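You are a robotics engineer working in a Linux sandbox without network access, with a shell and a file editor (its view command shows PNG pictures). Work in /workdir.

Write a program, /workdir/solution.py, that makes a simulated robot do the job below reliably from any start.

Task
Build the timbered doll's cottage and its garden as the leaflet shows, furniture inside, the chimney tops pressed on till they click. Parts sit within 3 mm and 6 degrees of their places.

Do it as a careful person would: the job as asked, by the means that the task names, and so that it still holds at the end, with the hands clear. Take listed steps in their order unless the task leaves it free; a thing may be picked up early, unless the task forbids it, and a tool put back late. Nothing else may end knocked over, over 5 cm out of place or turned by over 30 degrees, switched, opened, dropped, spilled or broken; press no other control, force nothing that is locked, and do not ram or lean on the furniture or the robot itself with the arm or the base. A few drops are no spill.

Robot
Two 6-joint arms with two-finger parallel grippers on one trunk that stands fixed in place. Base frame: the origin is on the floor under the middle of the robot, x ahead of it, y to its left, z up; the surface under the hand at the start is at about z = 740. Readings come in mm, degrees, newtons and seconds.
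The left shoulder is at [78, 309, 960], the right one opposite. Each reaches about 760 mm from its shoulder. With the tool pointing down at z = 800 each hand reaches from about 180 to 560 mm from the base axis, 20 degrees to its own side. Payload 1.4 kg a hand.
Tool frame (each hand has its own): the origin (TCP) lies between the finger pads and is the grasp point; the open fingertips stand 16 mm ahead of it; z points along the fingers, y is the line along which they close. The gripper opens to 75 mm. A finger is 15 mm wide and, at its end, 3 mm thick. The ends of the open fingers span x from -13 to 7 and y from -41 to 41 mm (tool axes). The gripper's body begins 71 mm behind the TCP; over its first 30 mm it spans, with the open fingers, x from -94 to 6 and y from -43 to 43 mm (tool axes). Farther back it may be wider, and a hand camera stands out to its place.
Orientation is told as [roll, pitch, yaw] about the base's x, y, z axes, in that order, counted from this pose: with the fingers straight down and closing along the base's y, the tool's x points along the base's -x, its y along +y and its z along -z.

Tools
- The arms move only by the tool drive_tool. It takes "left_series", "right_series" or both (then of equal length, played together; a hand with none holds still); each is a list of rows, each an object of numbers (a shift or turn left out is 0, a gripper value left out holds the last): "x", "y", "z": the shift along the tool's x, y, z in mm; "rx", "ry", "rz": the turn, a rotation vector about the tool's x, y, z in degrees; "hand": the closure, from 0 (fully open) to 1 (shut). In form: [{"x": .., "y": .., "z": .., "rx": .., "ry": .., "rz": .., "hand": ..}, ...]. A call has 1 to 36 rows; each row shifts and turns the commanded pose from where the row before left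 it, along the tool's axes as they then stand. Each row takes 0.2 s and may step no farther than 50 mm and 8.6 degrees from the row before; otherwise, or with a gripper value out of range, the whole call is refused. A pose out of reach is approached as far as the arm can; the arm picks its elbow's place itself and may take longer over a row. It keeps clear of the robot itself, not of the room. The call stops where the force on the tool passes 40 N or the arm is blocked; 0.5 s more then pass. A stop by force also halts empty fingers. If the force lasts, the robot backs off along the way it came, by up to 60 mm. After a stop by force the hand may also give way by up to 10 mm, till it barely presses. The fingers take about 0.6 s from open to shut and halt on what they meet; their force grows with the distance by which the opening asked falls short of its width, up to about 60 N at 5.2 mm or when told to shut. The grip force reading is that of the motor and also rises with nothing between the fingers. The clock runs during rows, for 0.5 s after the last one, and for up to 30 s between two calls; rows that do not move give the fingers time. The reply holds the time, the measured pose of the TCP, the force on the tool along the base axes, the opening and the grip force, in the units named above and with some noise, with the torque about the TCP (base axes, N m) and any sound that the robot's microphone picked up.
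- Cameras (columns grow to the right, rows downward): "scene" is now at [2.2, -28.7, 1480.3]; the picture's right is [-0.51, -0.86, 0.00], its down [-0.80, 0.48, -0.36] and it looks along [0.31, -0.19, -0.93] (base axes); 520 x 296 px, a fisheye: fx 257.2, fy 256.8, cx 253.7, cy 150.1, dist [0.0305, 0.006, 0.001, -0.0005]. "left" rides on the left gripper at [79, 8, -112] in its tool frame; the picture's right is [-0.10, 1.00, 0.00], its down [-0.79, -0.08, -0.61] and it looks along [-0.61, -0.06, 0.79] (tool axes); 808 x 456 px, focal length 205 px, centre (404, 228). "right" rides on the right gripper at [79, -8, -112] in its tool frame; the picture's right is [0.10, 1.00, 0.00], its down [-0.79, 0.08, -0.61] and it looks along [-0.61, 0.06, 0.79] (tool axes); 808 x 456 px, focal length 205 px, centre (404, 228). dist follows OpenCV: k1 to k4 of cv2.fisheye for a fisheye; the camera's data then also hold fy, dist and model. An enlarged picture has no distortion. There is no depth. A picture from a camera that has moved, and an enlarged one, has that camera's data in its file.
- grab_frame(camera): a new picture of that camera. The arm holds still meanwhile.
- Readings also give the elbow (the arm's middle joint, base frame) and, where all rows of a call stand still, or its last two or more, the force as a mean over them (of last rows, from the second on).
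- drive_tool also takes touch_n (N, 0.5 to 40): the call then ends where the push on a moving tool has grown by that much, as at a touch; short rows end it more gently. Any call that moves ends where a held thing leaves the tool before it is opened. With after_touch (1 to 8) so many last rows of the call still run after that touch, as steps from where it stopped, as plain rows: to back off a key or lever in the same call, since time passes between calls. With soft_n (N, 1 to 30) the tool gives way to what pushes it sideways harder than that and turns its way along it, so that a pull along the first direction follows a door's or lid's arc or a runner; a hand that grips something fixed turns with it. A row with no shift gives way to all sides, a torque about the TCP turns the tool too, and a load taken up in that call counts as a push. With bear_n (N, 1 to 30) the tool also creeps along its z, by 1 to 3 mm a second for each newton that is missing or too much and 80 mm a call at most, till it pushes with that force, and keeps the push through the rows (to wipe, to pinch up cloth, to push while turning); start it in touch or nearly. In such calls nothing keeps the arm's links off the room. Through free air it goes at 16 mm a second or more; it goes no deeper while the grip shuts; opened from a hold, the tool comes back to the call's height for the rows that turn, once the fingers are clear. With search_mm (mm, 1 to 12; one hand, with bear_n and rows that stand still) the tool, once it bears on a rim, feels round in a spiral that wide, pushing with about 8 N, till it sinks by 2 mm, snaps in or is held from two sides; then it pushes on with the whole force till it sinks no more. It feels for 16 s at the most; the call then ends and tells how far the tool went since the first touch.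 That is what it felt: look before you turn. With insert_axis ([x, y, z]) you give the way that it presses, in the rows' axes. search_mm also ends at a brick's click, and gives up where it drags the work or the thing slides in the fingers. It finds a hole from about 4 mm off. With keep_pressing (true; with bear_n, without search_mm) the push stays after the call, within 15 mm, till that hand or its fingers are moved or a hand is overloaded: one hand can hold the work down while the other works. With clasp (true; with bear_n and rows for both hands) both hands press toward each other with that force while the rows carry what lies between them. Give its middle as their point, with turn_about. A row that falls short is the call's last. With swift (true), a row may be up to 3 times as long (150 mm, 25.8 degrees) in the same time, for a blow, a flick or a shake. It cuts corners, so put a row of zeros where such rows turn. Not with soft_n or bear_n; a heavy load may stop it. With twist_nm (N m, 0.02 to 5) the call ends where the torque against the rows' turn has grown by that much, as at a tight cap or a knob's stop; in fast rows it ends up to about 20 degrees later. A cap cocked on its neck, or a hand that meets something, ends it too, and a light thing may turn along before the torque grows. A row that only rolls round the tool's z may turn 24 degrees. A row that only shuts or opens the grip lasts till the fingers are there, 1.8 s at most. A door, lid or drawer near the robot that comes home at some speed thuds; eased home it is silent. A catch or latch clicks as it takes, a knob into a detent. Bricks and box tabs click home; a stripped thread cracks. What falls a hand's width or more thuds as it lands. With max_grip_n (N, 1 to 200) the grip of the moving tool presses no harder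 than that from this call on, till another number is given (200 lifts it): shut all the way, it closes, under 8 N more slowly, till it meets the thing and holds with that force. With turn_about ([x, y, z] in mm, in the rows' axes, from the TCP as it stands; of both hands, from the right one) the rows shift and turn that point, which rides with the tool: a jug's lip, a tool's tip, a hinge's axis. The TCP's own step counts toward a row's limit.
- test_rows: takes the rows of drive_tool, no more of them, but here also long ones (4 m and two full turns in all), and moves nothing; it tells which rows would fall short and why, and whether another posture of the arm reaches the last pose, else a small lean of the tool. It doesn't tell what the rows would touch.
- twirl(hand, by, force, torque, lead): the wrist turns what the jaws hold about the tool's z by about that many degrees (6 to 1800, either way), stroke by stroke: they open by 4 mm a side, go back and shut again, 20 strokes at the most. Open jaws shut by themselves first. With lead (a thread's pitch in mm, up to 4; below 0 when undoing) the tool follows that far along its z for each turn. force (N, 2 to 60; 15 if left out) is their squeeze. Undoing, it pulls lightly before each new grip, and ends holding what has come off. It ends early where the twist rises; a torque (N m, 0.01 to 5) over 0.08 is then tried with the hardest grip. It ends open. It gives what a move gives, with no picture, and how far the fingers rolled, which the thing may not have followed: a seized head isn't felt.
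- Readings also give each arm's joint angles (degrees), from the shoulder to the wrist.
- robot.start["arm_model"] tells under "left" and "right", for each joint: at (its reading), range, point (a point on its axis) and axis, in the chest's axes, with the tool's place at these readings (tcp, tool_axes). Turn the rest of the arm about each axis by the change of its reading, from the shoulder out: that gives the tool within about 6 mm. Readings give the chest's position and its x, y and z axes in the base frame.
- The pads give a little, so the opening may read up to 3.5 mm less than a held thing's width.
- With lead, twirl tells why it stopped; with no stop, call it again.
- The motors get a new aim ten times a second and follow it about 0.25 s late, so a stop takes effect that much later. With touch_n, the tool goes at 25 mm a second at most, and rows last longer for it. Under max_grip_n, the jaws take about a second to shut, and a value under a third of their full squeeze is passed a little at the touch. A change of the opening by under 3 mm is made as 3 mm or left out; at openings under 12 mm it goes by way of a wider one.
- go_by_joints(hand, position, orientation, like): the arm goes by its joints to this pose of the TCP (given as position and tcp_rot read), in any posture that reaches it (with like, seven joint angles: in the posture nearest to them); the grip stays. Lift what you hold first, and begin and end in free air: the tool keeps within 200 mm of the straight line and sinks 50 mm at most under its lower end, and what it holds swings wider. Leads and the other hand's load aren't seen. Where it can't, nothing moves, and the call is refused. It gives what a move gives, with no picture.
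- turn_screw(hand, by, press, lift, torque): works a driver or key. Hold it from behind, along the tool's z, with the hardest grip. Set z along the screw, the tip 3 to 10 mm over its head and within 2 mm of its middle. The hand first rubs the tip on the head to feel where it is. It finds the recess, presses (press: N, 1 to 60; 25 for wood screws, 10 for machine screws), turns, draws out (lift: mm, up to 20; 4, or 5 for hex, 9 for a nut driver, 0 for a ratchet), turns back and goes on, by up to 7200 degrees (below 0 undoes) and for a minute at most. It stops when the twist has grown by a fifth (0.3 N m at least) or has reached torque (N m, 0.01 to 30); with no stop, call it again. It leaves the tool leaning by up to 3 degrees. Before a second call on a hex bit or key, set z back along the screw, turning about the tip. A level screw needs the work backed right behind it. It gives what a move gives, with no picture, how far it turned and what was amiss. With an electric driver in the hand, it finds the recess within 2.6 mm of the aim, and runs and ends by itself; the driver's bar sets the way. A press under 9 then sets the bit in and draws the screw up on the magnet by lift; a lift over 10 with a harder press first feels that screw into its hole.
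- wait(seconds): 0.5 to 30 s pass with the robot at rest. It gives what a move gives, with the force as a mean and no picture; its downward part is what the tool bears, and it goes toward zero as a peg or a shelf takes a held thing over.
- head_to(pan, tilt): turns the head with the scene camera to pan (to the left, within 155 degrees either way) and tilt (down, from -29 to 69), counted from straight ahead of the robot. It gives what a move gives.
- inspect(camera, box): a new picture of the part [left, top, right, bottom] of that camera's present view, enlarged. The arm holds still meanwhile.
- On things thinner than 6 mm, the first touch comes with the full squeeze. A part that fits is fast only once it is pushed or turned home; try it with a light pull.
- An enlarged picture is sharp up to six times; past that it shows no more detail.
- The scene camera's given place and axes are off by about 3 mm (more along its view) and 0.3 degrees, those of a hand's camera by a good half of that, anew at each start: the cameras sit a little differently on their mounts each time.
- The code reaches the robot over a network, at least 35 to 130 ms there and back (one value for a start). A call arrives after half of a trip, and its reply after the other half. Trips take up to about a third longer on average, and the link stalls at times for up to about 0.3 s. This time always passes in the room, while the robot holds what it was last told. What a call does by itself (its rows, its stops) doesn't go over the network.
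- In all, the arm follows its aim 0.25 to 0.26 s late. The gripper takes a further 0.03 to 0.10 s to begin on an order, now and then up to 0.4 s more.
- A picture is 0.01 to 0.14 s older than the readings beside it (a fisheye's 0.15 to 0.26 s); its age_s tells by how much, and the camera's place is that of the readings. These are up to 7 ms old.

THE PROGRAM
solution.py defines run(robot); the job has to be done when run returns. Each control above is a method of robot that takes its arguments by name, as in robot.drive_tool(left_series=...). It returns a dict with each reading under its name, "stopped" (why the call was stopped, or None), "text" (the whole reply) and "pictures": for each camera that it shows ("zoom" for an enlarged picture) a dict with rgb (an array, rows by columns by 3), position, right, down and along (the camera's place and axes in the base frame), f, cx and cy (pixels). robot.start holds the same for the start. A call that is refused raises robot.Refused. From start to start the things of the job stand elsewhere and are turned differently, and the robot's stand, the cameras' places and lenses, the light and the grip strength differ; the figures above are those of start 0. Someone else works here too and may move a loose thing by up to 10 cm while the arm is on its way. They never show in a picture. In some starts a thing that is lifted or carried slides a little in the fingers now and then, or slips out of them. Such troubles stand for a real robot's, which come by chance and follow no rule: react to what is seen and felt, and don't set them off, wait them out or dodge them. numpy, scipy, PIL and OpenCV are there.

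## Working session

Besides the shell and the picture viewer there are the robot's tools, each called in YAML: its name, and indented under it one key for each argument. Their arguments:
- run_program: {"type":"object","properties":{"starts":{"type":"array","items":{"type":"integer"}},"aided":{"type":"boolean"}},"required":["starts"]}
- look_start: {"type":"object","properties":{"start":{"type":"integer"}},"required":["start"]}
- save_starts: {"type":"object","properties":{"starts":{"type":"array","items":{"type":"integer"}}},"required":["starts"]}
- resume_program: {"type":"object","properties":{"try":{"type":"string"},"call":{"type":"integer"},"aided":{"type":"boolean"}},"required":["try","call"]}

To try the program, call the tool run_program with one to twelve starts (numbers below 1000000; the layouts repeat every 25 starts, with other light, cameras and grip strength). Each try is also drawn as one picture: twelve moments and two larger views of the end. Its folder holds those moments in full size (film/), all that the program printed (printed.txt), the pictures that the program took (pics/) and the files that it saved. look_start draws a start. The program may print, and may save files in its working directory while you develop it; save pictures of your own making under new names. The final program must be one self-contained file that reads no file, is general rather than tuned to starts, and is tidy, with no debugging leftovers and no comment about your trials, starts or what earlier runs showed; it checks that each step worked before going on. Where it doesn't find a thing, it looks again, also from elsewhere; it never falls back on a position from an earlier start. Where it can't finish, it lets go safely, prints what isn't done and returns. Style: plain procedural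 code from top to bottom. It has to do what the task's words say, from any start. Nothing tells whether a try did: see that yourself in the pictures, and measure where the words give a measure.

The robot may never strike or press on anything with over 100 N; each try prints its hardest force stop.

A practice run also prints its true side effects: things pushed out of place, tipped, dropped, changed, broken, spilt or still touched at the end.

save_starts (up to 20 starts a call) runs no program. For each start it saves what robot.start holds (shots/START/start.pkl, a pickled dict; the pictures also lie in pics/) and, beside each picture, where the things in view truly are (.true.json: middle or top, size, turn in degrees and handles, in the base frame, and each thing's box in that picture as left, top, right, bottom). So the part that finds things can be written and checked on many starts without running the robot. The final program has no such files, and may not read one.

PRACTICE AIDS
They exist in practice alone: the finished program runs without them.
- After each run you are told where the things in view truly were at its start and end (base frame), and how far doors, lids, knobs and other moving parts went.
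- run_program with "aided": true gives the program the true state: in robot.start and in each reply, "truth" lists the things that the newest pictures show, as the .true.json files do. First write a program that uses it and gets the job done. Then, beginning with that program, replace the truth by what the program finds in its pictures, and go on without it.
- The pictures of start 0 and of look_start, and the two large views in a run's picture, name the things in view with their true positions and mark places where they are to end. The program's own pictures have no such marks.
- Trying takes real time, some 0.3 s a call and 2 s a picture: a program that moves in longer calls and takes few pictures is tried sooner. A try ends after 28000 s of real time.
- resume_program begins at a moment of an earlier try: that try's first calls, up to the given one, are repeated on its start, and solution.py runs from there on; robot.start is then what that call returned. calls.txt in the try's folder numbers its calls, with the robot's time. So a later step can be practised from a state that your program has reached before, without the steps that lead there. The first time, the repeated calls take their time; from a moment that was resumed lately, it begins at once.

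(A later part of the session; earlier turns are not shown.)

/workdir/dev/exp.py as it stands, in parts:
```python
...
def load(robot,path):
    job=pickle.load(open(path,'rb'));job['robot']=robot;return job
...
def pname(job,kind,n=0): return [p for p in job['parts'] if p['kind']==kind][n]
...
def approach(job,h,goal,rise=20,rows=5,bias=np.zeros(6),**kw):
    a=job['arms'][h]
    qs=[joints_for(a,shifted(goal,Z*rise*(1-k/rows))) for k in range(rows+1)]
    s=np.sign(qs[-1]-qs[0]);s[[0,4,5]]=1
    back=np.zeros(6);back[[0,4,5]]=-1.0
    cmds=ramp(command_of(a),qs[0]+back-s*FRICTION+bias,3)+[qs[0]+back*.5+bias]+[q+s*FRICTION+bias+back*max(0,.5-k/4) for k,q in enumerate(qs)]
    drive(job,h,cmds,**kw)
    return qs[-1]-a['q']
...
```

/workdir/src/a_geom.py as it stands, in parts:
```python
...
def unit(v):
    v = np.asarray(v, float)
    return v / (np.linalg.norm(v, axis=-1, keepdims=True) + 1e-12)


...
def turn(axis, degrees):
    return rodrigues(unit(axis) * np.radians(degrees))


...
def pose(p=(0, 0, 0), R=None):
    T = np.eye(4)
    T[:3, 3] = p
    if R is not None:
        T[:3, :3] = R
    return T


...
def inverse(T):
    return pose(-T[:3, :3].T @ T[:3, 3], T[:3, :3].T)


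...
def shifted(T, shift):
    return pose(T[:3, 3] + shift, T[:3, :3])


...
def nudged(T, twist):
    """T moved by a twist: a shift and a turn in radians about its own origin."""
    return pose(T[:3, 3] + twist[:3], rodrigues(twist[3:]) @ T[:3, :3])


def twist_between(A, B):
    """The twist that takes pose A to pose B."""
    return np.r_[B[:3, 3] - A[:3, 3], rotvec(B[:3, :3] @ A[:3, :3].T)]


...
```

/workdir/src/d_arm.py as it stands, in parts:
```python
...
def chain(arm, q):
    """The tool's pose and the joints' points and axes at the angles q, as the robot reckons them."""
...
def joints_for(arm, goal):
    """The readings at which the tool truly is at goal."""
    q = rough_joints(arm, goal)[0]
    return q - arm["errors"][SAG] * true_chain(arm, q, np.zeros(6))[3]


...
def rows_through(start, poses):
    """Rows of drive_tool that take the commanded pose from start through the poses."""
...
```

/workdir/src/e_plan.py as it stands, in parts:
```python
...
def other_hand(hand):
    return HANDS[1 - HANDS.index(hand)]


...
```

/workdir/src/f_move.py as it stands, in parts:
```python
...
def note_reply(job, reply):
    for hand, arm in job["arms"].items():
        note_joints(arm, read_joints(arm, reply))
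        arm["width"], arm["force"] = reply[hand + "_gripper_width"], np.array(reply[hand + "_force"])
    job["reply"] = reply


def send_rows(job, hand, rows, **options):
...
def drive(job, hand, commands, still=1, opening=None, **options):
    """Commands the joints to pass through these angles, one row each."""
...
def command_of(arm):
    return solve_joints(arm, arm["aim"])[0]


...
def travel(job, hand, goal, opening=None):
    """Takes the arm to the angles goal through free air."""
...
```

resume_program:
  try: "013_start5"
  call: 82

```text
start 5: the program ran to its end; ended at 214 s after 29 calls; force stops 0; side effects: cottage window a is still touched; cottage window a does not stay where it was left; picture: runs/015_start5/film.png
truly, at the start (base frame, mm): long wall panel middle [478.0, 152.0, 778.0], turned -90.0 degrees; red door panel middle [426.0, 240.0, 778.0], turned -90.0 degrees; side wall panel middle [374.0, 120.0, 778.0], turned -90.0 degrees; window panel middle [374.0, 240.0, 778.0], turned -90.0 degrees; side wall panel middle [426.0, 120.0, 778.0], turned -90.0 degrees; window panel middle [322.0, 102.0, 778.0], turned -90.0 degrees; brick fireplace middle [425.0, 192.0, 772.0], turned -99.0 degrees; stair flight middle [463.0, 276.0, 773.0], turned -37.0 degrees; loft floor middle [233.0, 110.0, 763.0], turned 76.0 degrees; gable panel middle [318.0, -295.0, 774.0], turned -90.0 degrees; gable panel middle [370.0, -295.0, 774.0], turned -90.0 degrees; attic cot middle [387.0, -447.0, 757.0], turned 106.0 degrees; slate roof middle [450.0, -330.0, 788.0], turned -90.0 degrees; chimney stack middle [271.0, -416.0, 764.0], turned -54.0 degrees; picket fence middle [288.0, -25.0, 763.0], turned -90.0 degrees; picket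 fence middle [288.0, -135.0, 763.0], turned -90.0 degrees
truly, at the end (base frame, mm): long wall panel middle [478.0, 152.0, 778.0], turned -90.0 degrees; side wall panel middle [374.0, 120.0, 778.0], turned -90.0 degrees; window panel middle [410.0, -130.0, 878.0], turned -89.0 degrees; side wall panel middle [426.0, 120.0, 778.0], turned -90.0 degrees; window panel middle [322.0, 102.0, 778.0], turned -90.0 degrees; loft floor middle [233.0, 110.0, 763.0], turned 76.0 degrees; gable panel middle [318.0, -295.0, 774.0], turned -90.0 degrees; gable panel middle [370.0, -295.0, 774.0], turned -90.0 degrees; slate roof middle [450.0, -330.0, 788.0], turned -90.0 degrees; chimney stack middle [271.0, -416.0, 764.0], turned -54.0 degrees; picket fence middle [288.0, -25.0, 763.0], turned -90.0 degrees; picket fence middle [288.0, -135.0, 763.0], turned -90.0 degrees; tiny apple tree middle [280.0, -333.0, 760.0], turned 8.0 degrees; rain butt middle [262.0, -261.0, 761.0], turned -99.0 degrees; chimney top middle [173.0, -63.0, 746.0], turned 168.0 degrees; chimney top middle [267.0, -291.0, 755.0], turned 117.0 degrees
57] lag [ 0.24 -0.32 -0.65  0.1   0.34  0.16] tau [-0.58 -0.72 -1.94 -1.72  0.17 -0.23]
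j3+ q [ 47.16  47.3   60.51  48.51  68.   -37.56] lag [ 0.21 -0.35 -0.57  0.05  0.32  0.14] tau [-0.45 -0.77 -1.78 -1.48  0.13 -0.21]
j3- q [ 47.12  47.35  58.99  49.36  68.01 -37.6 ] lag [ 0.25  0.59 -1.04  0.2   0.32  0.16] tau [ 0.53  1.26  1.92  1.39 -0.12  0.15]
j3- q [ 47.15  47.92  56.69  50.28  68.   -37.6 ] lag [ 0.2   1.01 -0.73  0.28  0.32  0.16] tau [ 0.32  1.04  1.97  1.6  -0.13  0.21]
j3- q [ 47.18  48.79  55.06  51.17  68.   -37.58] lag [ 0.17  1.13 -1.08  0.39  0.32  0.14] tau [ 0.24  1.11  1.9   1.51 -0.08  0.19]
j3- q [ 47.14  49.68  53.12  52.24  67.99 -37.59] lag [ 0.21  1.23 -1.12  0.32  0.33  0.13] tau [ 0.23  0.9   1.74  1.48 -0.07  0.17]
j3- q [ 47.12  50.71  51.05  53.23  68.   -37.58] lag [ 0.23  1.19 -1.03  0.32  0.33  0.13] tau [ 0.34  1.06  1.96  1.69 -0.13  0.16]
j3- q [ 47.16  51.81  48.93  54.23  68.02 -37.6 ] lag [ 0.18  1.07 -0.89  0.32  0.3   0.14] tau [ 0.39  1.3   2.06  1.71 -0.11  0.2 ]
    q [ 47.16  51.81  48.92  54.21  68.   -37.6 ] lag [ 0.17  1.08 -0.88  0.33  0.32  0.14] tau [ 0.34  0.94  1.62  1.37 -0.13  0.17]
j2- q [ 47.14  51.9   48.2   54.79  68.01 -37.6 ] lag [ 0.2   0.18 -0.14 -0.25  0.31  0.13] tau [-0.17 -0.22 -0.31 -0.23  0.03  0.01]
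j2- q [ 47.13  51.74  48.4   54.67  68.1  -37.59] lag [ 0.19 -0.48 -0.32 -0.13  0.21  0.11] tau [-0.47 -0.72 -1.71 -1.63  0.15 -0.21]
j2- q [ 47.13  51.2   48.42  54.72  68.07 -37.59] lag [ 0.19 -0.75 -0.33 -0.18  0.25  0.1 ] tau [-0.47 -0.34 -1.19 -1.25  0.16 -0.16]
j2- q [ 47.12  50.3   48.38  54.78  68.19 -37.6 ] lag [ 0.2  -0.66 -0.27 -0.25  0.12  0.11] tau [-0.32 -0.25 -1.14 -1.23  0.13 -0.16]
j2- q [ 47.11  49.    48.68  54.47  68.19 -37.6 ] lag [ 0.2  -0.17 -0.55  0.06  0.13  0.1 ] tau [-0.48 -0.76 -1.65 -1.53  0.13 -0.19]
j2+ q [ 47.11  48.9   49.3   54.3   68.2  -37.59] lag [ 0.2   0.72 -1.15  0.22  0.12  0.08] tau [-0.08  0.26 -0.02 -0.16  0.04 -0.02]
j2+ q [ 47.09  49.27  49.01  54.44  68.18 -37.59] lag [ 0.22  1.14 -0.85  0.08  0.13  0.08] tau [ 0.64  1.02  1.99  1.78 -0.16  0.23]
j2+ q [ 47.12  49.52  48.99  54.28  68.2  -37.59] lag [ 0.17  1.67 -0.81  0.24  0.11  0.08] tau [-0.09 -0.6  -0.33 -0.02 -0.04  0.03]
j2+ q [ 47.14  50.74  49.22  54.4   68.21 -37.59] lag [ 0.15  1.24 -1.02  0.11  0.1   0.07] tau [ 0.3   1.06  1.79  1.52 -0.04  0.17]
j2+ q [ 47.13  50.99  49.26  54.16  68.21 -37.6 ] lag [ 0.16  1.79 -1.05  0.35  0.1   0.07] tau [ 0.08 -0.58 -0.47 -0.22 -0.09 -0.02]
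```

```bash
cd /workdir; head -18 runs/015_start5/printed.txt
```

```text
every row is in reach
app q [ 47.09  50.39  54.2   51.91  68.   -37.67] lag [ 0.29 -0.41 -0.31 -0.34  0.33  0.27] tau [ 0.31 -0.34 -0.38 -0.22 -0.17  0.01]
    q [ 47.09  50.32  54.29  51.87  67.98 -37.71] lag [ 0.3  -0.34 -0.4  -0.3   0.35  0.3 ] tau [-0.39 -0.23 -0.79 -0.78  0.07 -0.12]
app q [ 46.92  50.49  52.87  52.68  67.58 -37.89] lag [ 0.46 -0.51  1.02 -1.11  0.75  0.49] tau [-0.23 -0.76 -1.16 -0.89  0.01 -0.1 ]
    q [ 46.93  50.49  52.91  52.63  67.58 -37.88] lag [ 0.45 -0.51  0.98 -1.06  0.75  0.48] tau [-0.44 -0.65 -1.08 -0.84  0.11 -0.14]
app q [ 46.99  50.5   53.7   51.91  67.6  -37.91] lag [ 0.4  -0.52  0.19 -0.34  0.73  0.51] tau [-0.4  -0.82 -1.49 -1.22  0.08 -0.15]
    q [ 46.99  50.47  53.76  51.89  67.6  -37.91] lag [ 0.39 -0.49  0.13 -0.32  0.73  0.51] tau [-0.4  -0.64 -1.29 -1.1   0.09 -0.13]
app q [ 47.15  50.05  54.79  51.26  68.   -37.61] lag [ 0.23 -0.07 -0.9   0.31  0.33  0.2 ] tau [-0.25 -0.3  -1.14 -1.11  0.07 -0.17]
    q [ 47.15  50.03  54.8   51.27  68.   -37.6 ] lag [ 0.23 -0.05 -0.91  0.3   0.33  0.2 ] tau [-0.38 -0.52 -1.24 -1.11  0.1  -0.18]
j3+ q [ 47.13  49.39  56.28  50.58  67.98 -37.6 ] lag [ 0.25 -0.42 -0.38 -0.02  0.35  0.19] tau [-0.4  -0.75 -1.69 -1.47  0.11 -0.19]
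j3+ q [ 47.14  48.28  58.57  49.47  67.99 -37.57] lag [ 0.24 -0.32 -0.65  0.1   0.34  0.16] tau [-0.58 -0.72 -1.94 -1.72  0.17 -0.23]
j3+ q [ 47.16  47.3   60.51  48.51  68.   -37.56] lag [ 0.21 -0.35 -0.57  0.05  0.32  0.14] tau [-0.45 -0.77 -1.78 -1.48  0.13 -0.21]
j3- q [ 47.12  47.35  58.99  49.36  68.01 -37.6 ] lag [ 0.25  0.59 -1.04  0.2   0.32  0.16] tau [ 0.53  1.26  1.92  1.39 -0.12  0.15]
j3- q [ 47.15  47.92  56.69  50.28  68.   -37.6 ] lag [ 0.2   1.01 -0.73  0.28  0.32  0.16] tau [ 0.32  1.04  1.97  1.6  -0.13  0.21]
j3- q [ 47.18  48.79  55.06  51.17  68.   -37.58] lag [ 0.17  1.13 -1.08  0.39  0.32  0.14] tau [ 0.24  1.11  1.9   1.51 -0.08  0.19]
j3- q [ 47.14  49.68  53.12  52.24  67.99 -37.59] lag [ 0.21  1.23 -1.12  0.32  0.33  0.13] tau [ 0.23  0.9   1.74  1.48 -0.07  0.17]
j3- q [ 47.12  50.71  51.05  53.23  68.   -37.58] lag [ 0.23  1.19 -1.03  0.32  0.33  0.13] tau [ 0.34  1.06  1.96  1.69 -0.13  0.16]
j3- q [ 47.16  51.81  48.93  54.23  68.02 -37.6 ] lag [ 0.18  1.07 -0.89  0.32  0.3   0.14] tau [ 0.39  1.3   2.06  1.71 -0.11  0.2 ]
```

```bash
cd /workdir; cat > solution.py <<'EOF'
import sys; sys.path.insert(0,'/workdir/dev')
from exp import *
def run(robot):
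    job=load(robot,'/workdir/runs/013_start5/job.pkl')
    p=pname(job,'window',0);h=p['hand'];a=job['arms'][h];o2=other_hand(h)
    E=shifted(p['option']['place'],58*Z);Th=shifted(E,40*Z)@inverse(p['in hand'])
    L=[]
    def go(tag,cmds,still=1):
        drive(job,h,cmds,still=still);L.append((tag,np.array(cmds),a['q'].copy()))
    e=np.eye(6)
    approach(job,h,Th)
    c=command_of(a)
    def wig(c,n=1,amp=1.5): return [c-amp*e[5],c]*n
    go('init',wig(c,6))
    for i in range(14): c=c+.1*e[5];go('j6',[c],0)
    for j,st in((0,.06),(4,.1),(2,.1),(1,.1)):
        c=c+1.5*e[j];go('pre',wig(c,4))
        for i in range(12): c=c+st*e[j];go(f'j{j+1}',[c],0)
        go('wig',wig(c,4))
        for i in range(10): c=c+st*e[j];go(f'j{j+1}w',wig(c),0)
    pickle.dump(L,open('L.pkl','wb'))
EOF
cat > dev/t.py <<'EOF'
from exp import *
L=pickle.load(open(sys.argv[1]+'/L.pkl','rb'))
last=None
for tag,c,q in L:
    print(f'{tag:5s}','lag',c[-1]-q,'dq',(q-last) if last is not None else '');last=q
EOF
```

```text
(no output)
```

resume_program:
  try: "013_start5"
  call: 82

```text
start 5: the program ran to its end; ended at 277 s after 112 calls; force stops 0; side effects: cottage window a is still touched; picture: runs/016_start5/film.png
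truly, at the start (base frame, mm): long wall panel middle [478.0, 152.0, 778.0], turned -90.0 degrees; red door panel middle [426.0, 240.0, 778.0], turned -90.0 degrees; side wall panel middle [374.0, 120.0, 778.0], turned -90.0 degrees; window panel middle [374.0, 240.0, 778.0], turned -90.0 degrees; side wall panel middle [426.0, 120.0, 778.0], turned -90.0 degrees; window panel middle [322.0, 102.0, 778.0], turned -90.0 degrees; brick fireplace middle [425.0, 192.0, 772.0], turned -99.0 degrees; stair flight middle [463.0, 276.0, 773.0], turned -37.0 degrees; loft floor middle [233.0, 110.0, 763.0], turned 76.0 degrees; gable panel middle [318.0, -295.0, 774.0], turned -90.0 degrees; gable panel middle [370.0, -295.0, 774.0], turned -90.0 degrees; attic cot middle [387.0, -447.0, 757.0], turned 106.0 degrees; slate roof middle [450.0, -330.0, 788.0], turned -90.0 degrees; chimney stack middle [271.0, -416.0, 764.0], turned -54.0 degrees; picket fence middle [288.0, -25.0, 763.0], turned -90.0 degrees; picket fence middle [288.0, -135.0, 763.0], turned -90.0 degrees
truly, at the end (base frame, mm): side wall panel middle [374.0, 120.0, 778.0], turned -90.0 degrees; window panel middle [376.0, -115.0, 845.0], turned -90.0 degrees; side wall panel middle [426.0, 120.0, 778.0], turned -90.0 degrees; window panel middle [322.0, 102.0, 778.0], turned -90.0 degrees; loft floor middle [233.0, 110.0, 763.0], turned 76.0 degrees; gable panel middle [318.0, -295.0, 774.0], turned -90.0 degrees; gable panel middle [370.0, -295.0, 774.0], turned -90.0 degrees; slate roof middle [450.0, -330.0, 788.0], turned -90.0 degrees; chimney stack middle [271.0, -416.0, 764.0], turned -54.0 degrees; picket fence middle [288.0, -25.0, 763.0], turned -90.0 degrees; picket fence middle [288.0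, -135.0, 763.0], turned -90.0 degrees; tiny apple tree middle [280.0, -333.0, 760.0], turned 8.0 degrees; rain butt middle [262.0, -261.0, 761.0], turned -99.0 degrees; chimney top middle [173.0, -63.0, 746.0], turned 168.0 degrees; chimney top middle [267.0, -291.0, 755.0], turned 117.0 degrees; cottage base middle [416.0, -80.0, 787.0], turned -90.0 degrees
```

```bash
cd /workdir; python3 dev/t.py runs/016_start5 | sed 's/  */ /g; s/-0\. /0 /g; s/0\. /0 /g'
```

```text
init lag [ 0.39 -0.32 -0.43 0.02 0.41 0.46] dq 
j6 lag [ 0.39 -0.32 -0.43 0.02 0.41 0.56] dq [0 0 0 0 0 0.]
j6 lag [ 0.4 -0.29 -0.74 0.09 0.39 0.37] dq [-0.01 -0.03 0.31 -0.07 0.02 0.29]
j6 lag [ 0.4 -0.28 -0.74 0.09 0.41 0.47] dq [-0.01 -0.01 0 -0.01 -0.02 0 ]
j6 lag [ 0.4 -0.25 -0.77 0.11 0.41 0.57] dq [ 0 -0.02 0.03 -0.01 0 0 ]
j6 lag [ 0.37 -0.26 -0.78 0.09 0.4 0.38] dq [0.03 0.01 0.01 0.02 0.01 0.29]
j6 lag [ 0.38 -0.24 -0.76 0.1 0.42 0.48] dq [-0.01 -0.02 -0.02 -0.02 -0.02 0 ]
j6 lag [ 0.38 -0.24 -0.77 0.09 0.4 0.58] dq [0 0 0 0.02 0.02 0 ]
j6 lag [ 0.37 -0.24 -0.76 0.09 0.4 0.68] dq [ 0.01 0 0 0 0 0 ]
j6 lag [ 0.36 -0.25 -0.76 0.11 0.39 0.49] dq [ 0.01 0.01 0 -0.02 0.01 0.29]
j6 lag [ 0.36 -0.25 -0.76 0.11 0.39 0.59] dq [0 0 0 0 0 0.]
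j6 lag [ 0.34 -0.23 -0.83 0.13 0.42 0.38] dq [ 0.02 -0.02 0.07 -0.02 -0.03 0.31]
j6 lag [ 0.33 -0.22 -0.82 0.14 0.4 0.47] dq [ 0.01 -0.01 -0.01 -0.01 0.02 0.01]
j6 lag [ 0.33 -0.21 -0.82 0.14 0.4 0.57] dq [0 -0.01 0 0 0 0 ]
j6 lag [ 0.32 -0.24 -0.77 0.09 0.4 0.35] dq [ 0.01 0.02 -0.05 0.04 0 0.32]
pre lag [ 0.34 -0.12 -0.97 0.28 0.23 0.46] dq [ 1.48 -0.12 0.2 -0.18 0.17 -0.12]
j1 lag [ 0.36 -0.08 -1.02 0.31 0.22 0.46] dq [ 0.04 -0.04 0.05 -0.04 0.01 0.01]
j1 lag [ 0.35 -0.07 -1.05 0.18 0.23 0.38] dq [ 0.07 -0.01 0.03 0.13 -0.01 0.07]
j1 lag [ 0.37 -0.05 -1.03 0.18 0.21 0.37] dq [ 0.04 -0.02 -0.02 0 0.01 0.01]
j1 lag [ 0.37 -0.06 -1.01 0.2 0.22 0.35] dq [ 0.06 0.01 -0.01 -0.02 -0.01 0.02]
j1 lag [ 0.35 -0.08 -0.94 0.18 0.21 0.28] dq [ 0.08 0.02 -0.07 0.02 0.01 0.06]
j1 lag [ 0.41 -0.05 -0.97 0.19 0.21 0.28] dq [ 0 -0.03 0.03 -0.01 0 0 ]
j1 lag [ 0.31 -0.06 -0.96 0.2 0.21 0.17] dq [ 0.16 0.01 -0.01 -0.01 0 0.11]
j1 lag [ 0.36 -0.05 -0.96 0.19 0.21 0.17] dq [ 0.01 -0.01 0 0.01 0 0 ]
j1 lag [ 0.43 -0.04 -0.96 0.2 0.23 0.17] dq [-0.01 -0.01 0 -0.01 -0.02 0 ]
j1 lag [ 0.37 -0.04 -0.93 0.15 0.22 0.07] dq [ 0.12 0.01 -0.03 0.05 0.01 0.1 ]
j1 lag [ 0.31 -0.01 -0.91 0.15 0.22 0.06] dq [ 0.12 -0.03 -0.02 0 0 0.01]
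j1 lag [ 0.37 -0.02 -0.91 0.15 0.22 0.06] dq [ 0 0.01 0 0 0 0 ]
wig lag [ 0.29 -0.03 -0.84 0.13 0.19 0.37] dq [ 0.08 0.01 -0.08 0.02 0.03 -0.31]
j1w lag [ 0.23 0.01 -0.84 0.19 0.12 0.26] dq [ 0.11 -0.04 0 -0.06 0.08 0.11]
j1w lag [ 0.3 -0.03 -0.86 0.19 0.19 0.49] dq [-0.01 0.03 0.02 0 -0.07 -0.23]
j1w lag [ 0.33 -0.02 -0.85 0.19 0.2 0.54] dq [ 0.03 -0.01 0 0 -0.01 -0.05]
j1w lag [ 0.3 -0.03 -1.07 0.38 0.14 0.26] dq [ 0.1 0.01 0.22 -0.19 0.06 0.28]
j1w lag [ 0.34 -0.01 -1.06 0.37 0.14 0.57] dq [ 0.02 -0.02 -0.01 0.01 0 -0.31]
j1w lag [ 0.35 -0.02 -1.06 0.38 0.14 0.46] dq [ 0.05 0.01 0 -0.01 0 0.11]
j1w lag [ 0.36 0.01 -1.04 0.4 0.14 0.37] dq [ 0.05 -0.03 -0.02 -0.02 0 0.09]
j1w lag [ 0.27 0.1 -1.52 0.53 0.13 0.39] dq [ 0.15 -0.09 0.47 -0.13 0.01 -0.02]
j1w lag [ 0.27 0.15 -1.73 0.94 0.11 0.18] dq [ 0.06 -0.05 0.21 -0.41 0.02 0.21]
j1w lag [ 0.23 0.19 -1.22 0.53 0.04 0.17] dq [ 0.1 -0.04 -0.51 0.42 0.07 0.02]
pre lag [ 0.24 0.28 -1.64 0.72 0.33 0.46] dq [-0.01 -0.09 0.42 -0.19 1.21 -0.3 ]
j5 lag [ 0.24 0.28 -1.64 0.72 0.43 0.46] dq [0 0 0 0 0 0.]
j5 lag [ 0.2 0.25 -1.59 0.49 0.22 0.25] dq [ 0.05 0.03 -0.05 0.23 0.31 0.21]
j5 lag [ 0.22 0.28 -1.49 0.47 0.33 0.25] dq [-0.02 -0.03 -0.1 0.02 -0.02 0 ]
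j5 lag [ 0.22 0.25 -1.43 0.43 0.43 0.25] dq [ 0 0.03 -0.06 0.03 0 0 ]
j5 lag [ 0.23 0.25 -1.43 0.43 0.53 0.25] dq [-0.01 0 0 0 0 0 ]
j5 lag [ 0.23 0.26 -1.42 0.44 0.63 0.25] dq [ 0.01 0 -0.01 -0.01 0 0 ]
j5 lag [ 0.2 0.28 -1.42 0.44 0.13 0.15] dq [ 0.02 -0.02 -0.01 0 0.6 0.1 ]
j5 lag [ 0.16 0.3 -1.41 0.44 0.22 0.09] dq [ 0.04 -0.02 0 0 0.02 0.05]
j5 lag [ 0.17 0.29 -1.41 0.45 0.31 0.06] dq [-0.01 0 -0.01 -0.01 0.01 0.03]
j5 lag [ 0.18 0.3 -1.4 0.45 0.41 0.07] dq [-0.01 -0.01 -0.01 0 0 0 ]
j5 lag [ 0.18 0.3 -1.4 0.45 0.51 0.1 ] dq [ 0 0 0 0 -0.01 -0.03]
j5 lag [ 0.25 0.32 -1.42 0.41 0.62 0.15] dq [-0.08 -0.02 0.02 0.04 -0.01 -0.06]
wig lag [ 0.14 0.38 -1.93 0.82 0.02 0.38] dq [ 0.11 -0.05 0.51 -0.41 0.61 -0.22]
j5w lag [ 0.22 0.37 -1.94 0.92 0.11 0.27] dq [-0.08 0.01 0.01 -0.1 0.01 0.11]
j5w lag [ 0.13 0.37 -1.94 0.94 0.2 0.26] dq [ 0.09 0 0 -0.01 0.01 0 ]
j5w lag [ 0.14 0.37 -1.93 0.94 0.32 0.36] dq [-0.01 0 0 0 -0.01 -0.1 ]
j5w lag [ 0.2 0.38 -1.96 0.99 0.4 0.47] dq [-0.06 -0.01 0.02 -0.06 0.02 -0.11]
j5w lag [ 0.11 0.36 -1.93 0.73 0.14 0.06] dq [ 0.09 0.02 -0.02 0.27 0.35 0.41]
j5w lag [ 0.17 0.39 -1.82 0.73 0.22 0.16] dq [-0.06 -0.03 -0.11 0 0.02 -0.1 ]
j5w lag [ 0.17 0.39 -1.8 0.76 0.35 0.19] dq [ 0 0 -0.02 -0.03 -0.03 -0.03]
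j5w lag [ 0.18 0.39 -1.92 0.93 0.44 0.28] dq [-0.01 0 0.12 -0.17 0.01 -0.09]
j5w lag [ 0.11 0.41 -2.25 1.07 0.12 0.24] dq [ 0.07 -0.02 0.33 -0.15 0.42 0.04]
j5w lag [ 0.12 0.41 -2.33 1.1 0.19 0.26] dq [-0.01 0 0.07 -0.03 0.02 -0.01]
pre lag [ 0.13 0.49 -1.82 1.23 0.04 0.35] dq [-0.02 -0.08 1. -0.13 0.15 -0.09]
j3 lag [ 0.08 0.55 -2.26 1.21 0.03 0.29] dq [ 0.05 -0.06 0.54 0.03 0.01 0.05]
j3 lag [ 0.13 0.51 -2.34 1.19 0.03 0.36] dq [-0.04 0.04 0.18 0.01 0 -0.07]
j3 lag [ 0.07 0.53 -2.47 1.24 0.04 0.26] dq [ 0.05 -0.02 0.23 -0.05 0 0.1 ]
j3 lag [ 0.16 0.54 -2.4 1.18 0.11 0.14] dq [-0.08 -0.01 0.03 0.07 -0.07 0.12]
j3 lag [ 0.13 0.55 -2.29 1.18 0.1 0.16] dq [ 0.03 -0.01 -0.01 0 0.01 -0.02]
j3 lag [ 0.21 0.58 -2.54 1.31 0.11 0.15] dq [-0.08 -0.03 0.35 -0.13 -0.01 0.01]
j3 lag [ 0.17 0.58 -2.44 1.3 0.12 0.17] dq [ 0.04 0 0 0 -0.01 -0.02]
j3 lag [ 0.15 0.59 -2.33 1.32 0.09 0.09] dq [ 0.02 -0.01 -0.01 -0.02 0.03 0.08]
j3 lag [ 0.2 0.76 -2.44 1.02 0 0.15] dq [-0.05 -0.17 0.21 0.3 0.09 -0.06]
j3 lag [ 0.14 0.74 -2.32 1. 0.01 0.16] dq [ 0.06 0.03 -0.02 0.02 -0.02 -0.01]
j3 lag [ 0.11 0.7 -2.23 1.12 0.02 0.15] dq [ 0.03 0.03 0 -0.12 0 0.01]
j3 lag [ 0.18 0.72 -1.22 0.21 0.03 0.16] dq [-0.06 -0.01 -0.91 0.9 -0.01 -0.02]
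wig lag [ 0.1 0.74 -1.32 0.39 -0.08 0.48] dq [ 0.07 -0.02 0.1 -0.18 0.1 -0.32]
j3w lag [ 0.17 0.73 -1.22 0.41 0.04 0.47] dq [-0.06 0.01 0 -0.01 -0.12 0.01]
j3w lag [ 0.18 0.69 -1.24 0.4 0 0.55] dq [-0.01 0.04 0.12 0.01 0.04 -0.08]
j3w lag [ 0.07 0.69 -1.72 0.62 -0.07 0.46] dq [ 0.11 0 0.58 -0.22 0.07 0.09]
j3w lag [ 0.17 0.74 -1.65 0.82 0.01 0.38] dq [-0.1 -0.05 0.03 -0.2 -0.08 0.09]
j3w lag [ 0.09 0.71 -1.9 0.94 -0.08 0.38] dq [ 0.08 0.02 0.35 -0.12 0.09 0 ]
j3w lag [ 0.07 0.75 -1.83 0.84 -0.08 0.35] dq [ 0.02 -0.03 0.03 0.1 0 0.03]
j3w lag [ 0.11 0.76 -1.73 0.83 -0.09 0.36] dq [-0.04 -0.01 0 0.01 0.01 -0.01]
j3w lag [ 0.09 0.73 -1.82 0.86 -0.06 0.38] dq [ 0.02 0.02 0.19 -0.03 -0.03 -0.02]
j3w lag [ 0.07 0.69 -1.72 0.83 -0.07 0.38] dq [ 0.01 0.05 0 0.03 0.02 0 ]
j3w lag [ 0.22 0.69 -1.73 0.71 0.02 0.26] dq [-0.15 -0.01 0.11 0.11 -0.09 0.12]
pre lag [ 0.11 1.75 -1.95 1.02 -0.07 0.38] dq [ 0.12 0.44 0.23 -0.3 0.09 -0.13]
j2 lag [ 0.13 1.85 -2.84 1.22 -0.07 0.17] dq [-0.02 0 0.88 -0.21 -0.01 0.22]
j2 lag [ 0.11 1.98 -2.82 1.24 -0.06 0.19] dq [ 0.01 -0.02 -0.02 -0.02 0 -0.02]
j2 lag [ 0.11 2.04 -2.8 1.24 -0.07 0.16] dq [0 0.04 -0.02 0 0 0.03]
j2 lag [ 0.06 1.88 -2.63 1.01 -0.06 0.24] dq [ 0.06 0.26 -0.17 0.23 -0.01 -0.08]
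j2 lag [ 0.09 1.99 -2.63 1.01 -0.06 0.25] dq [-0.03 -0.02 -0.01 0.01 0.01 -0.01]
j2 lag [ 0.08 2.08 -2.63 1.01 -0.06 0.24] dq [ 0.01 0.01 0 -0.01 0 0 ]
j2 lag [ 0.19 1.91 -2.51 1.02 0.01 0.27] dq [-0.11 0.28 -0.11 -0.01 -0.07 -0.02]
j2 lag [ 0.04 1.81 -2.44 1. -0.06 0.16] dq [ 0.15 0.2 -0.08 0.02 0.07 0.1 ]
j2 lag [ 0.22 1.9 -2.43 1. 0 0.26] dq [-0.18 0 0 0 -0.06 -0.09]
j2 lag [ 0.1 1.76 -2.42 0.93 -0.08 0.25] dq [ 0.12 0.24 -0.02 0.07 0.08 0.01]
j2 lag [ 0.26 1.89 -2.44 0.91 0.02 0.26] dq [-0.16 -0.02 0.02 0.02 -0.1 -0.02]
j2 lag [ 0.23 1.87 -2.42 0.94 -0.01 0.26] dq [ 0.04 0.11 -0.02 -0.03 0.04 0 ]
wig lag [ 0.21 1.48 -2.29 0.67 -0.02 0.57] dq [ 0.02 0.39 -0.13 0.27 0 -0.3 ]
j2w lag [ 0.19 1.58 -2.32 0.73 -0.07 0.46] dq [ 0.02 0 0.02 -0.06 0.05 0.11]
j2w lag [ 0.17 1.65 -2.27 0.8 -0.06 0.28] dq [ 0.02 0.02 -0.05 -0.07 -0.01 0.18]
j2w lag [ 0.07 1.49 -2.16 0.69 -0.07 0.56] dq [ 0.11 0.26 -0.11 0.11 0.01 -0.28]
j2w lag [ 0.08 1.59 -2.2 0.95 -0.09 0.45] dq [-0.01 0 0.04 -0.26 0.02 0.11]
j2w lag [ 0.07 1.68 -2.21 0.95 -0.08 0.48] dq [ 0.01 0.02 0.01 0 0 -0.03]
j2w lag [ 0.06 1.78 -2.2 0.96 -0.09 0.38] dq [ 0.01 0 0 -0.01 0.01 0.1 ]
j2w lag [ 0.05 1.82 -2.36 1.07 -0.07 0.57] dq [ 0 0.06 0.16 -0.11 -0.02 -0.2 ]
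j2w lag [ 0.03 1.81 -2.36 1.07 -0.07 0.54] dq [ 0.02 0.11 0 0 -0.01 0.03]
j2w lag [ 0.07 1.9 -2.43 1.12 -0.06 0.44] dq [-0.04 0.01 0.07 -0.04 0 0.11]
j2w lag [ 0.09 1.82 -2.4 1.13 -0.09 0.36] dq [-0.02 0.19 -0.02 -0.01 0.03 0.08]
```

```bash
cd /workdir; cat > solution.py <<'EOF'
import sys; sys.path.insert(0,'/workdir/dev')
from exp import *
def run(robot):
    job=load(robot,'/workdir/runs/013_start5/job.pkl')
    p=pname(job,'window',0);h=p['hand'];a=job['arms'][h]
    E=shifted(p['option']['place'],58*Z);Th=shifted(E,70*Z)@inverse(p['in hand'])
    L=[]
    def log(tag):
        T,P,A=chain(a,a['q']);L.append((tag,a['aim'].copy(),T,a['q'].copy(),command_of(a),job['reply']['clock']))
    def go(tag,poses,still=0):
        rows=rows_through(a['aim'],poses)+[{'x':0.}]*still
        if poses: a['aim']=poses[-1]
        send_rows(job,h,rows);log(tag)
    approach(job,h,Th);log('app');A=a['aim'].copy()
    rad=unit(np.r_[(A[:3,3]-a['points'][0])[:2],0]);tan=np.cross(Z,rad)
    go('still',[],10);go('still',[],10)
    for i in range(3): go('big',[shifted(A,[-60,60,0]),shifted(A,[-20,20,0]),shifted(A,[-5,5,0]),A],2)
    for i in range(12): go('rad',[shifted(a['aim'],.3*rad)])
    for i in range(12): go('tan',[shifted(a['aim'],.5*tan)])
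    A=a['aim'].copy()
    for i in range(4): go('wig',[A@pose(R=turn(Z,2)),A]*15,1)
    for i in range(3): go('big',[shifted(A,[-60,60,0]),shifted(A,[-20,20,0]),shifted(A,[-5,5,0]),A],2)
    def gbj(tag,T):
        e=Rotation.from_matrix(T[:3,:3]@DOWN.T).as_euler('xyz',degrees=True)
        try: note_reply(job,robot.go_by_joints(hand=h,position=T[:3,3].tolist(),orientation=e.tolist()));a['aim']=T;log(tag)
        except robot.Refused as r: print(r)
    for i in range(3): gbj('gfar',shifted(A,[-30,30,0]));gbj('g',A)
    for i in range(2): gbj('gup',shifted(A,[0,0,20]));gbj('g',A)
    for i in range(6): gbj('gt',shifted(a['aim'],-.7*Z))
    print(job['reply']['text'][:200])
    pickle.dump((L,rad,tan),open('L.pkl','wb'))
EOF
cat > dev/t.py <<'EOF'
from exp import *
L,rad,tan=pickle.load(open(sys.argv[1]+'/L.pkl','rb'));B=np.array([rad,tan,Z])
for tag,A,T,q,c,t in L:
    d=twist_between(A,T)
    print(f'{tag:5s}',t,' '.join('%.1f'%v for v in B@d[:3]),'|',' '.join('%.2f'%v for v in np.degrees(B@d[3:])),'|',' '.join('%.2f'%v for v in c-q))
EOF
```

```text
(no output)
```

resume_program:
  try: "013_start5"
  call: 78

```text
start 5: the program ran to its end; ended at 234 s after 53 calls; force stops 0; side effects: cottage window a is still touched; picture: runs/017_start5/film.png
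truly, at the start (base frame, mm): long wall panel middle [478.0, 152.0, 778.0], turned -90.0 degrees; red door panel middle [426.0, 240.0, 778.0], turned -90.0 degrees; side wall panel middle [374.0, 120.0, 778.0], turned -90.0 degrees; window panel middle [374.0, 240.0, 778.0], turned -90.0 degrees; side wall panel middle [426.0, 120.0, 778.0], turned -90.0 degrees; window panel middle [322.0, 102.0, 778.0], turned -90.0 degrees; brick fireplace middle [425.0, 192.0, 772.0], turned -99.0 degrees; stair flight middle [463.0, 276.0, 773.0], turned -37.0 degrees; loft floor middle [233.0, 110.0, 763.0], turned 76.0 degrees; gable panel middle [318.0, -295.0, 774.0], turned -90.0 degrees; gable panel middle [370.0, -295.0, 774.0], turned -90.0 degrees; attic cot middle [387.0, -447.0, 757.0], turned 106.0 degrees; slate roof middle [450.0, -330.0, 788.0], turned -90.0 degrees; chimney stack middle [271.0, -416.0, 764.0], turned -54.0 degrees; picket fence middle [288.0, -25.0, 763.0], turned -90.0 degrees; picket fence middle [288.0, -135.0, 763.0], turned -90.0 degrees
truly, at the end (base frame, mm): long wall panel middle [478.0, 152.0, 778.0], turned -90.0 degrees; red door panel middle [426.0, 240.0, 778.0], turned -90.0 degrees; side wall panel middle [374.0, 120.0, 778.0], turned -90.0 degrees; window panel middle [409.0, -124.0, 915.0], turned -90.0 degrees; side wall panel middle [426.0, 120.0, 778.0], turned -90.0 degrees; window panel middle [322.0, 102.0, 778.0], turned -90.0 degrees; brick fireplace middle [425.0, 192.0, 772.0], turned -99.0 degrees; stair flight middle [463.0, 276.0, 773.0], turned -37.0 degrees; loft floor middle [233.0, 110.0, 763.0], turned 76.0 degrees; gable panel middle [318.0, -295.0, 774.0], turned -90.0 degrees; gable panel middle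 [370.0, -295.0, 774.0], turned -90.0 degrees; attic cot middle [387.0, -447.0, 757.0], turned 106.0 degrees; slate roof middle [450.0, -330.0, 788.0], turned -90.0 degrees; chimney stack middle [271.0, -416.0, 764.0], turned -54.0 degrees; picket fence middle [288.0, -25.0, 763.0], turned -90.0 degrees; picket fence middle [288.0, -135.0, 763.0], turned -90.0 degrees
it found no way there; nothing moved
it found no way there; nothing moved
clock: 234.0
left_position: [406.4, -121.2, 949.3]
left_tcp_rot: [-1.5, -31.8, -89.1]
left_force: [3.6, -2.9, 1.7]
left_moment: [0.05, 0.03, -0.01]
left_gripper_width: 2.9
left_grasp_force: 52.0
left_
```

```bash
cd /workdir; python3 dev/t.py runs/017_start5
```

```text
app   154.6 -1.8 2.3 -6.3 | -0.43 1.02 -0.31 | 0.41 -0.98 0.61 -0.89 0.62 0.55
still 157.2 -1.9 2.3 -6.4 | -0.42 1.05 -0.31 | 0.40 -0.99 0.61 -0.90 0.60 0.55
still 159.9 -1.8 2.2 -6.4 | -0.42 1.04 -0.31 | 0.39 -0.97 0.57 -0.87 0.60 0.54
big   162.1 0.1 1.0 5.2 | -0.30 -0.73 -0.18 | 0.23 0.71 -0.33 0.25 0.49 0.24
big   164.3 -0.5 0.1 4.9 | -0.31 -0.66 -0.09 | 0.13 1.03 -1.00 0.58 0.41 0.05
big   166.5 -1.1 0.8 4.7 | -0.29 -0.69 0.01 | 0.20 1.50 -1.92 1.07 0.39 0.04
rad   167.3 -1.3 0.7 4.8 | -0.29 -0.70 0.00 | 0.20 1.69 -2.26 1.24 0.39 0.04
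rad   168.2 -1.6 0.8 4.8 | -0.29 -0.71 0.01 | 0.21 1.87 -2.61 1.42 0.39 0.04
rad   169.0 -0.4 0.6 5.1 | -0.27 -0.74 -0.05 | 0.17 1.23 -1.37 0.83 0.39 0.06
rad   169.8 -0.7 0.7 4.7 | -0.28 -0.70 -0.01 | 0.19 1.38 -1.72 1.00 0.38 0.04
rad   170.7 -1.1 1.0 4.9 | -0.29 -0.56 -0.00 | 0.22 1.22 -1.35 0.64 0.40 0.07
rad   171.5 -1.4 1.1 4.9 | -0.29 -0.57 0.00 | 0.23 1.42 -1.73 0.82 0.40 0.08
rad   172.3 -0.9 0.9 4.8 | -0.30 -0.56 -0.01 | 0.21 1.14 -1.23 0.60 0.40 0.07
rad   173.1 -1.2 0.9 4.9 | -0.30 -0.57 -0.01 | 0.21 1.36 -1.63 0.79 0.40 0.07
rad   173.9 -0.5 0.8 5.0 | -0.28 -0.61 -0.02 | 0.20 0.98 -0.87 0.45 0.39 0.06
rad   174.7 -0.8 0.8 5.1 | -0.28 -0.61 -0.02 | 0.20 1.21 -1.29 0.65 0.39 0.06
rad   175.5 -1.1 0.8 5.1 | -0.29 -0.61 -0.02 | 0.20 1.41 -1.69 0.85 0.39 0.06
rad   176.3 -1.3 0.7 5.1 | -0.29 -0.62 -0.02 | 0.20 1.64 -2.14 1.07 0.39 0.06
tan   177.1 -1.1 0.7 5.4 | -0.29 -0.60 0.00 | 0.19 1.32 -1.44 0.68 0.38 0.03
tan   177.9 -1.1 0.2 5.4 | -0.29 -0.60 0.00 | 0.13 1.37 -1.54 0.75 0.36 -0.03
tan   178.8 -1.0 0.5 5.3 | -0.28 -0.51 0.02 | 0.16 1.01 -0.85 0.32 0.34 -0.01
tan   179.6 -0.9 -0.1 5.4 | -0.24 -0.52 0.02 | 0.08 1.07 -0.94 0.39 0.28 -0.07
tan   180.4 -1.0 -0.2 5.0 | -0.27 -0.45 0.04 | 0.08 1.03 -0.94 0.37 0.29 -0.10
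tan   181.2 -1.4 -0.6 4.8 | -0.24 -0.38 -0.02 | 0.02 1.12 -1.14 0.42 0.26 -0.08
tan   182.0 -1.1 0.1 4.5 | -0.20 -0.40 0.01 | 0.09 1.04 -1.05 0.41 0.24 -0.03
tan   182.8 -1.1 -0.3 4.5 | -0.20 -0.41 0.02 | 0.04 1.09 -1.16 0.49 0.22 -0.08
tan   183.6 -1.0 -0.3 4.5 | -0.16 -0.43 -0.00 | 0.03 1.08 -1.14 0.49 0.19 -0.06
tan   184.4 -0.9 -0.8 4.6 | -0.17 -0.46 0.01 | -0.02 1.15 -1.27 0.61 0.17 -0.12
tan   185.2 -0.6 -0.1 4.6 | -0.11 -0.47 0.01 | 0.04 0.86 -0.70 0.31 0.14 -0.04
tan   186.0 -0.9 0.2 5.3 | -0.13 -0.42 0.08 | 0.07 0.75 -0.30 -0.01 0.14 -0.09
wig   192.8 -1.0 1.4 5.2 | 0.19 -0.57 -0.31 | 0.14 0.96 -0.72 0.15 0.05 0.50
wig   199.9 -2.0 0.7 -1.2 | 0.13 0.12 -0.29 | 0.07 1.14 -2.40 1.00 0.02 0.41
wig   206.7 -1.9 0.8 2.0 | 0.22 -0.16 -0.45 | 0.07 1.00 -1.43 0.37 0.03 0.61
wig   213.5 -2.2 1.7 -2.6 | 0.15 0.26 -0.29 | 0.17 1.04 -2.49 1.01 0.04 0.53
big   215.7 -1.7 1.7 4.8 | 0.14 -0.72 -0.08 | 0.18 2.23 -3.31 1.69 0.04 0.30
big   217.9 -1.3 1.6 6.0 | 0.16 -0.85 -0.10 | 0.17 2.05 -2.69 1.39 0.03 0.31
big   220.2 -1.3 1.6 4.7 | 0.14 -0.84 -0.08 | 0.17 2.35 -3.59 1.98 0.04 0.28
gfar  221.3 0.6 0.8 -4.4 | -0.03 0.55 -0.15 | 0.09 -0.85 0.57 -0.36 0.09 0.25
g     222.5 -0.0 -0.1 1.0 | 0.04 -0.36 -0.10 | -0.01 0.94 -1.66 1.05 0.03 0.09
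gfar  223.7 0.6 1.0 -3.5 | -0.02 0.50 -0.13 | 0.11 -0.80 0.68 -0.47 0.08 0.24
g     224.9 -0.5 0.6 1.2 | 0.04 -0.35 -0.05 | 0.06 1.18 -2.07 1.20 0.04 0.11
gfar  226.0 0.4 1.1 -2.9 | -0.04 0.52 -0.13 | 0.13 -0.79 0.81 -0.64 0.10 0.26
g     227.2 -0.3 1.0 0.8 | 0.04 -0.29 0.01 | 0.10 0.95 -1.70 1.00 0.02 0.10
g     228.2 0.7 0.4 3.2 | 0.05 -0.68 -0.05 | 0.04 0.84 -1.03 0.84 0.04 0.08
g     229.1 0.8 0.4 3.3 | 0.05 -0.71 -0.05 | 0.04 0.84 -1.02 0.86 0.04 0.08
gt    229.9 0.8 0.4 4.0 | 0.05 -0.71 -0.05 | 0.04 0.63 -0.45 0.49 0.04 0.08
gt    230.8 0.2 0.3 2.3 | 0.05 -0.36 -0.07 | 0.02 0.33 -0.18 0.17 0.02 0.10
gt    231.6 -0.2 0.2 1.8 | 0.03 -0.15 -0.07 | 0.01 0.08 0.24 -0.20 0.02 0.09
gt    232.4 -0.2 0.2 2.4 | 0.01 -0.14 -0.07 | 0.02 -0.11 0.75 -0.53 0.04 0.09
gt    233.2 -1.6 0.2 -4.8 | -0.07 0.80 -0.06 | 0.04 -0.39 -0.17 -0.28 0.04 0.10
gt    234.0 -0.8 -0.1 -4.5 | -0.04 0.65 -0.10 | 0.00 -0.58 0.23 -0.33 0.03 0.10
```

```bash
cd /workdir; cat > solution.py <<'EOF'
import sys; sys.path.insert(0,'/workdir/dev')
from exp import *
def run(robot):
    job=load(robot,'/workdir/runs/013_start5/job.pkl')
    p=pname(job,'window',0);h=p['hand'];a=job['arms'][h]
    E=shifted(p['option']['place'],58*Z);Th=shifted(E,15*Z)@inverse(p['in hand'])
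    L=[]
    def go(tag,poses,ref,still=1):
        rows=rows_through(a['aim'],poses)+[{'x':0.}]*still
        if poses: a['aim']=poses[-1]
        send_rows(job,h,rows);T=chain(a,a['q'])[0];L.append((tag,ref,T,a['q'].copy(),a['aim'].copy()));return T
    for name,sh in(('far',[0,0,0]),('mid',[0,150,0]),('near',[-60,330,0])):
        q=joints_for(a,shifted(Th,sh));travel(job,h,q);A=chain(a,q)[0]
        for pat,hs in(('A',[15,11,7,3,0]),('B',[30,24,18,12,6,3,0]),('C',[6,3,0])):
            for i in range(5): go(name+pat,[shifted(A,z*Z) for z in hs],A)
        C=A
        for i in range(8):
            T=go(name+'loop',[shifted(C,z*Z) for z in [15,11,7,3,0]],A)
            C=nudged(C,twist_between(T,A)*(1 if i==0 else .7))
    pickle.dump(L,open('L.pkl','wb'))
EOF
cat > dev/t.py <<'EOF'
from exp import *
L=pickle.load(open(sys.argv[1]+'/L.pkl','rb'))
for tag,A,T,q,c in L:
    rad=unit(np.r_[A[:2,3]-[60,300],0]);B=np.array([rad,np.cross(Z,rad),Z]);d=twist_between(A,T)
    print(f'{tag:5s}',' '.join('%.1f'%v for v in B@d[:3]),'|',' '.join('%.2f'%v for v in np.degrees(B@d[3:])),'|',' '.join('%.1f'%v for v in B@twist_between(A,c)[:3]) if 'loop' in tag else '')
EOF
```

```text
(no output)
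```

resume_program:
  try: "013_start5"
  call: 78

```text
start 5: the program ran to its end; ended at 288 s after 72 calls; force stops 0; side effects: cottage window a is still touched; picture: runs/018_start5/film.png
truly, at the start (base frame, mm): long wall panel middle [478.0, 152.0, 778.0], turned -90.0 degrees; red door panel middle [426.0, 240.0, 778.0], turned -90.0 degrees; side wall panel middle [374.0, 120.0, 778.0], turned -90.0 degrees; window panel middle [374.0, 240.0, 778.0], turned -90.0 degrees; side wall panel middle [426.0, 120.0, 778.0], turned -90.0 degrees; window panel middle [322.0, 102.0, 778.0], turned -90.0 degrees; brick fireplace middle [425.0, 192.0, 772.0], turned -99.0 degrees; stair flight middle [463.0, 276.0, 773.0], turned -37.0 degrees; loft floor middle [233.0, 110.0, 763.0], turned 76.0 degrees; gable panel middle [318.0, -295.0, 774.0], turned -90.0 degrees; gable panel middle [370.0, -295.0, 774.0], turned -90.0 degrees; attic cot middle [387.0, -447.0, 757.0], turned 106.0 degrees; slate roof middle [450.0, -330.0, 788.0], turned -90.0 degrees; chimney stack middle [271.0, -416.0, 764.0], turned -54.0 degrees; picket fence middle [288.0, -25.0, 763.0], turned -90.0 degrees; picket fence middle [288.0, -135.0, 763.0], turned -90.0 degrees
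truly, at the end (base frame, mm): long wall panel middle [478.0, 152.0, 778.0], turned -90.0 degrees; side wall panel middle [374.0, 120.0, 778.0], turned -90.0 degrees; window panel middle [344.0, 206.0, 864.0], turned -90.0 degrees; side wall panel middle [426.0, 120.0, 778.0], turned -90.0 degrees; window panel middle [322.0, 102.0, 778.0], turned -90.0 degrees; brick fireplace middle [425.0, 192.0, 772.0], turned -99.0 degrees; loft floor middle [233.0, 110.0, 763.0], turned 76.0 degrees; gable panel middle [318.0, -295.0, 774.0], turned -90.0 degrees; gable panel middle [370.0, -295.0, 774.0], turned -90.0 degrees; attic cot middle [387.0, -447.0, 757.0], turned 106.0 degrees; slate roof middle [450.0, -330.0, 788.0], turned -90.0 degrees; chimney stack middle [271.0, -416.0, 764.0], turned -54.0 degrees; picket fence middle [288.0, -25.0, 763.0], turned -90.0 degrees; picket fence middle [288.0, -135.0, 763.0], turned -90.0 degrees; tiny apple tree middle [280.0, -333.0, 760.0], turned 8.0 degrees; rain butt middle [262.0, -261.0, 761.0], turned -99.0 degrees
```

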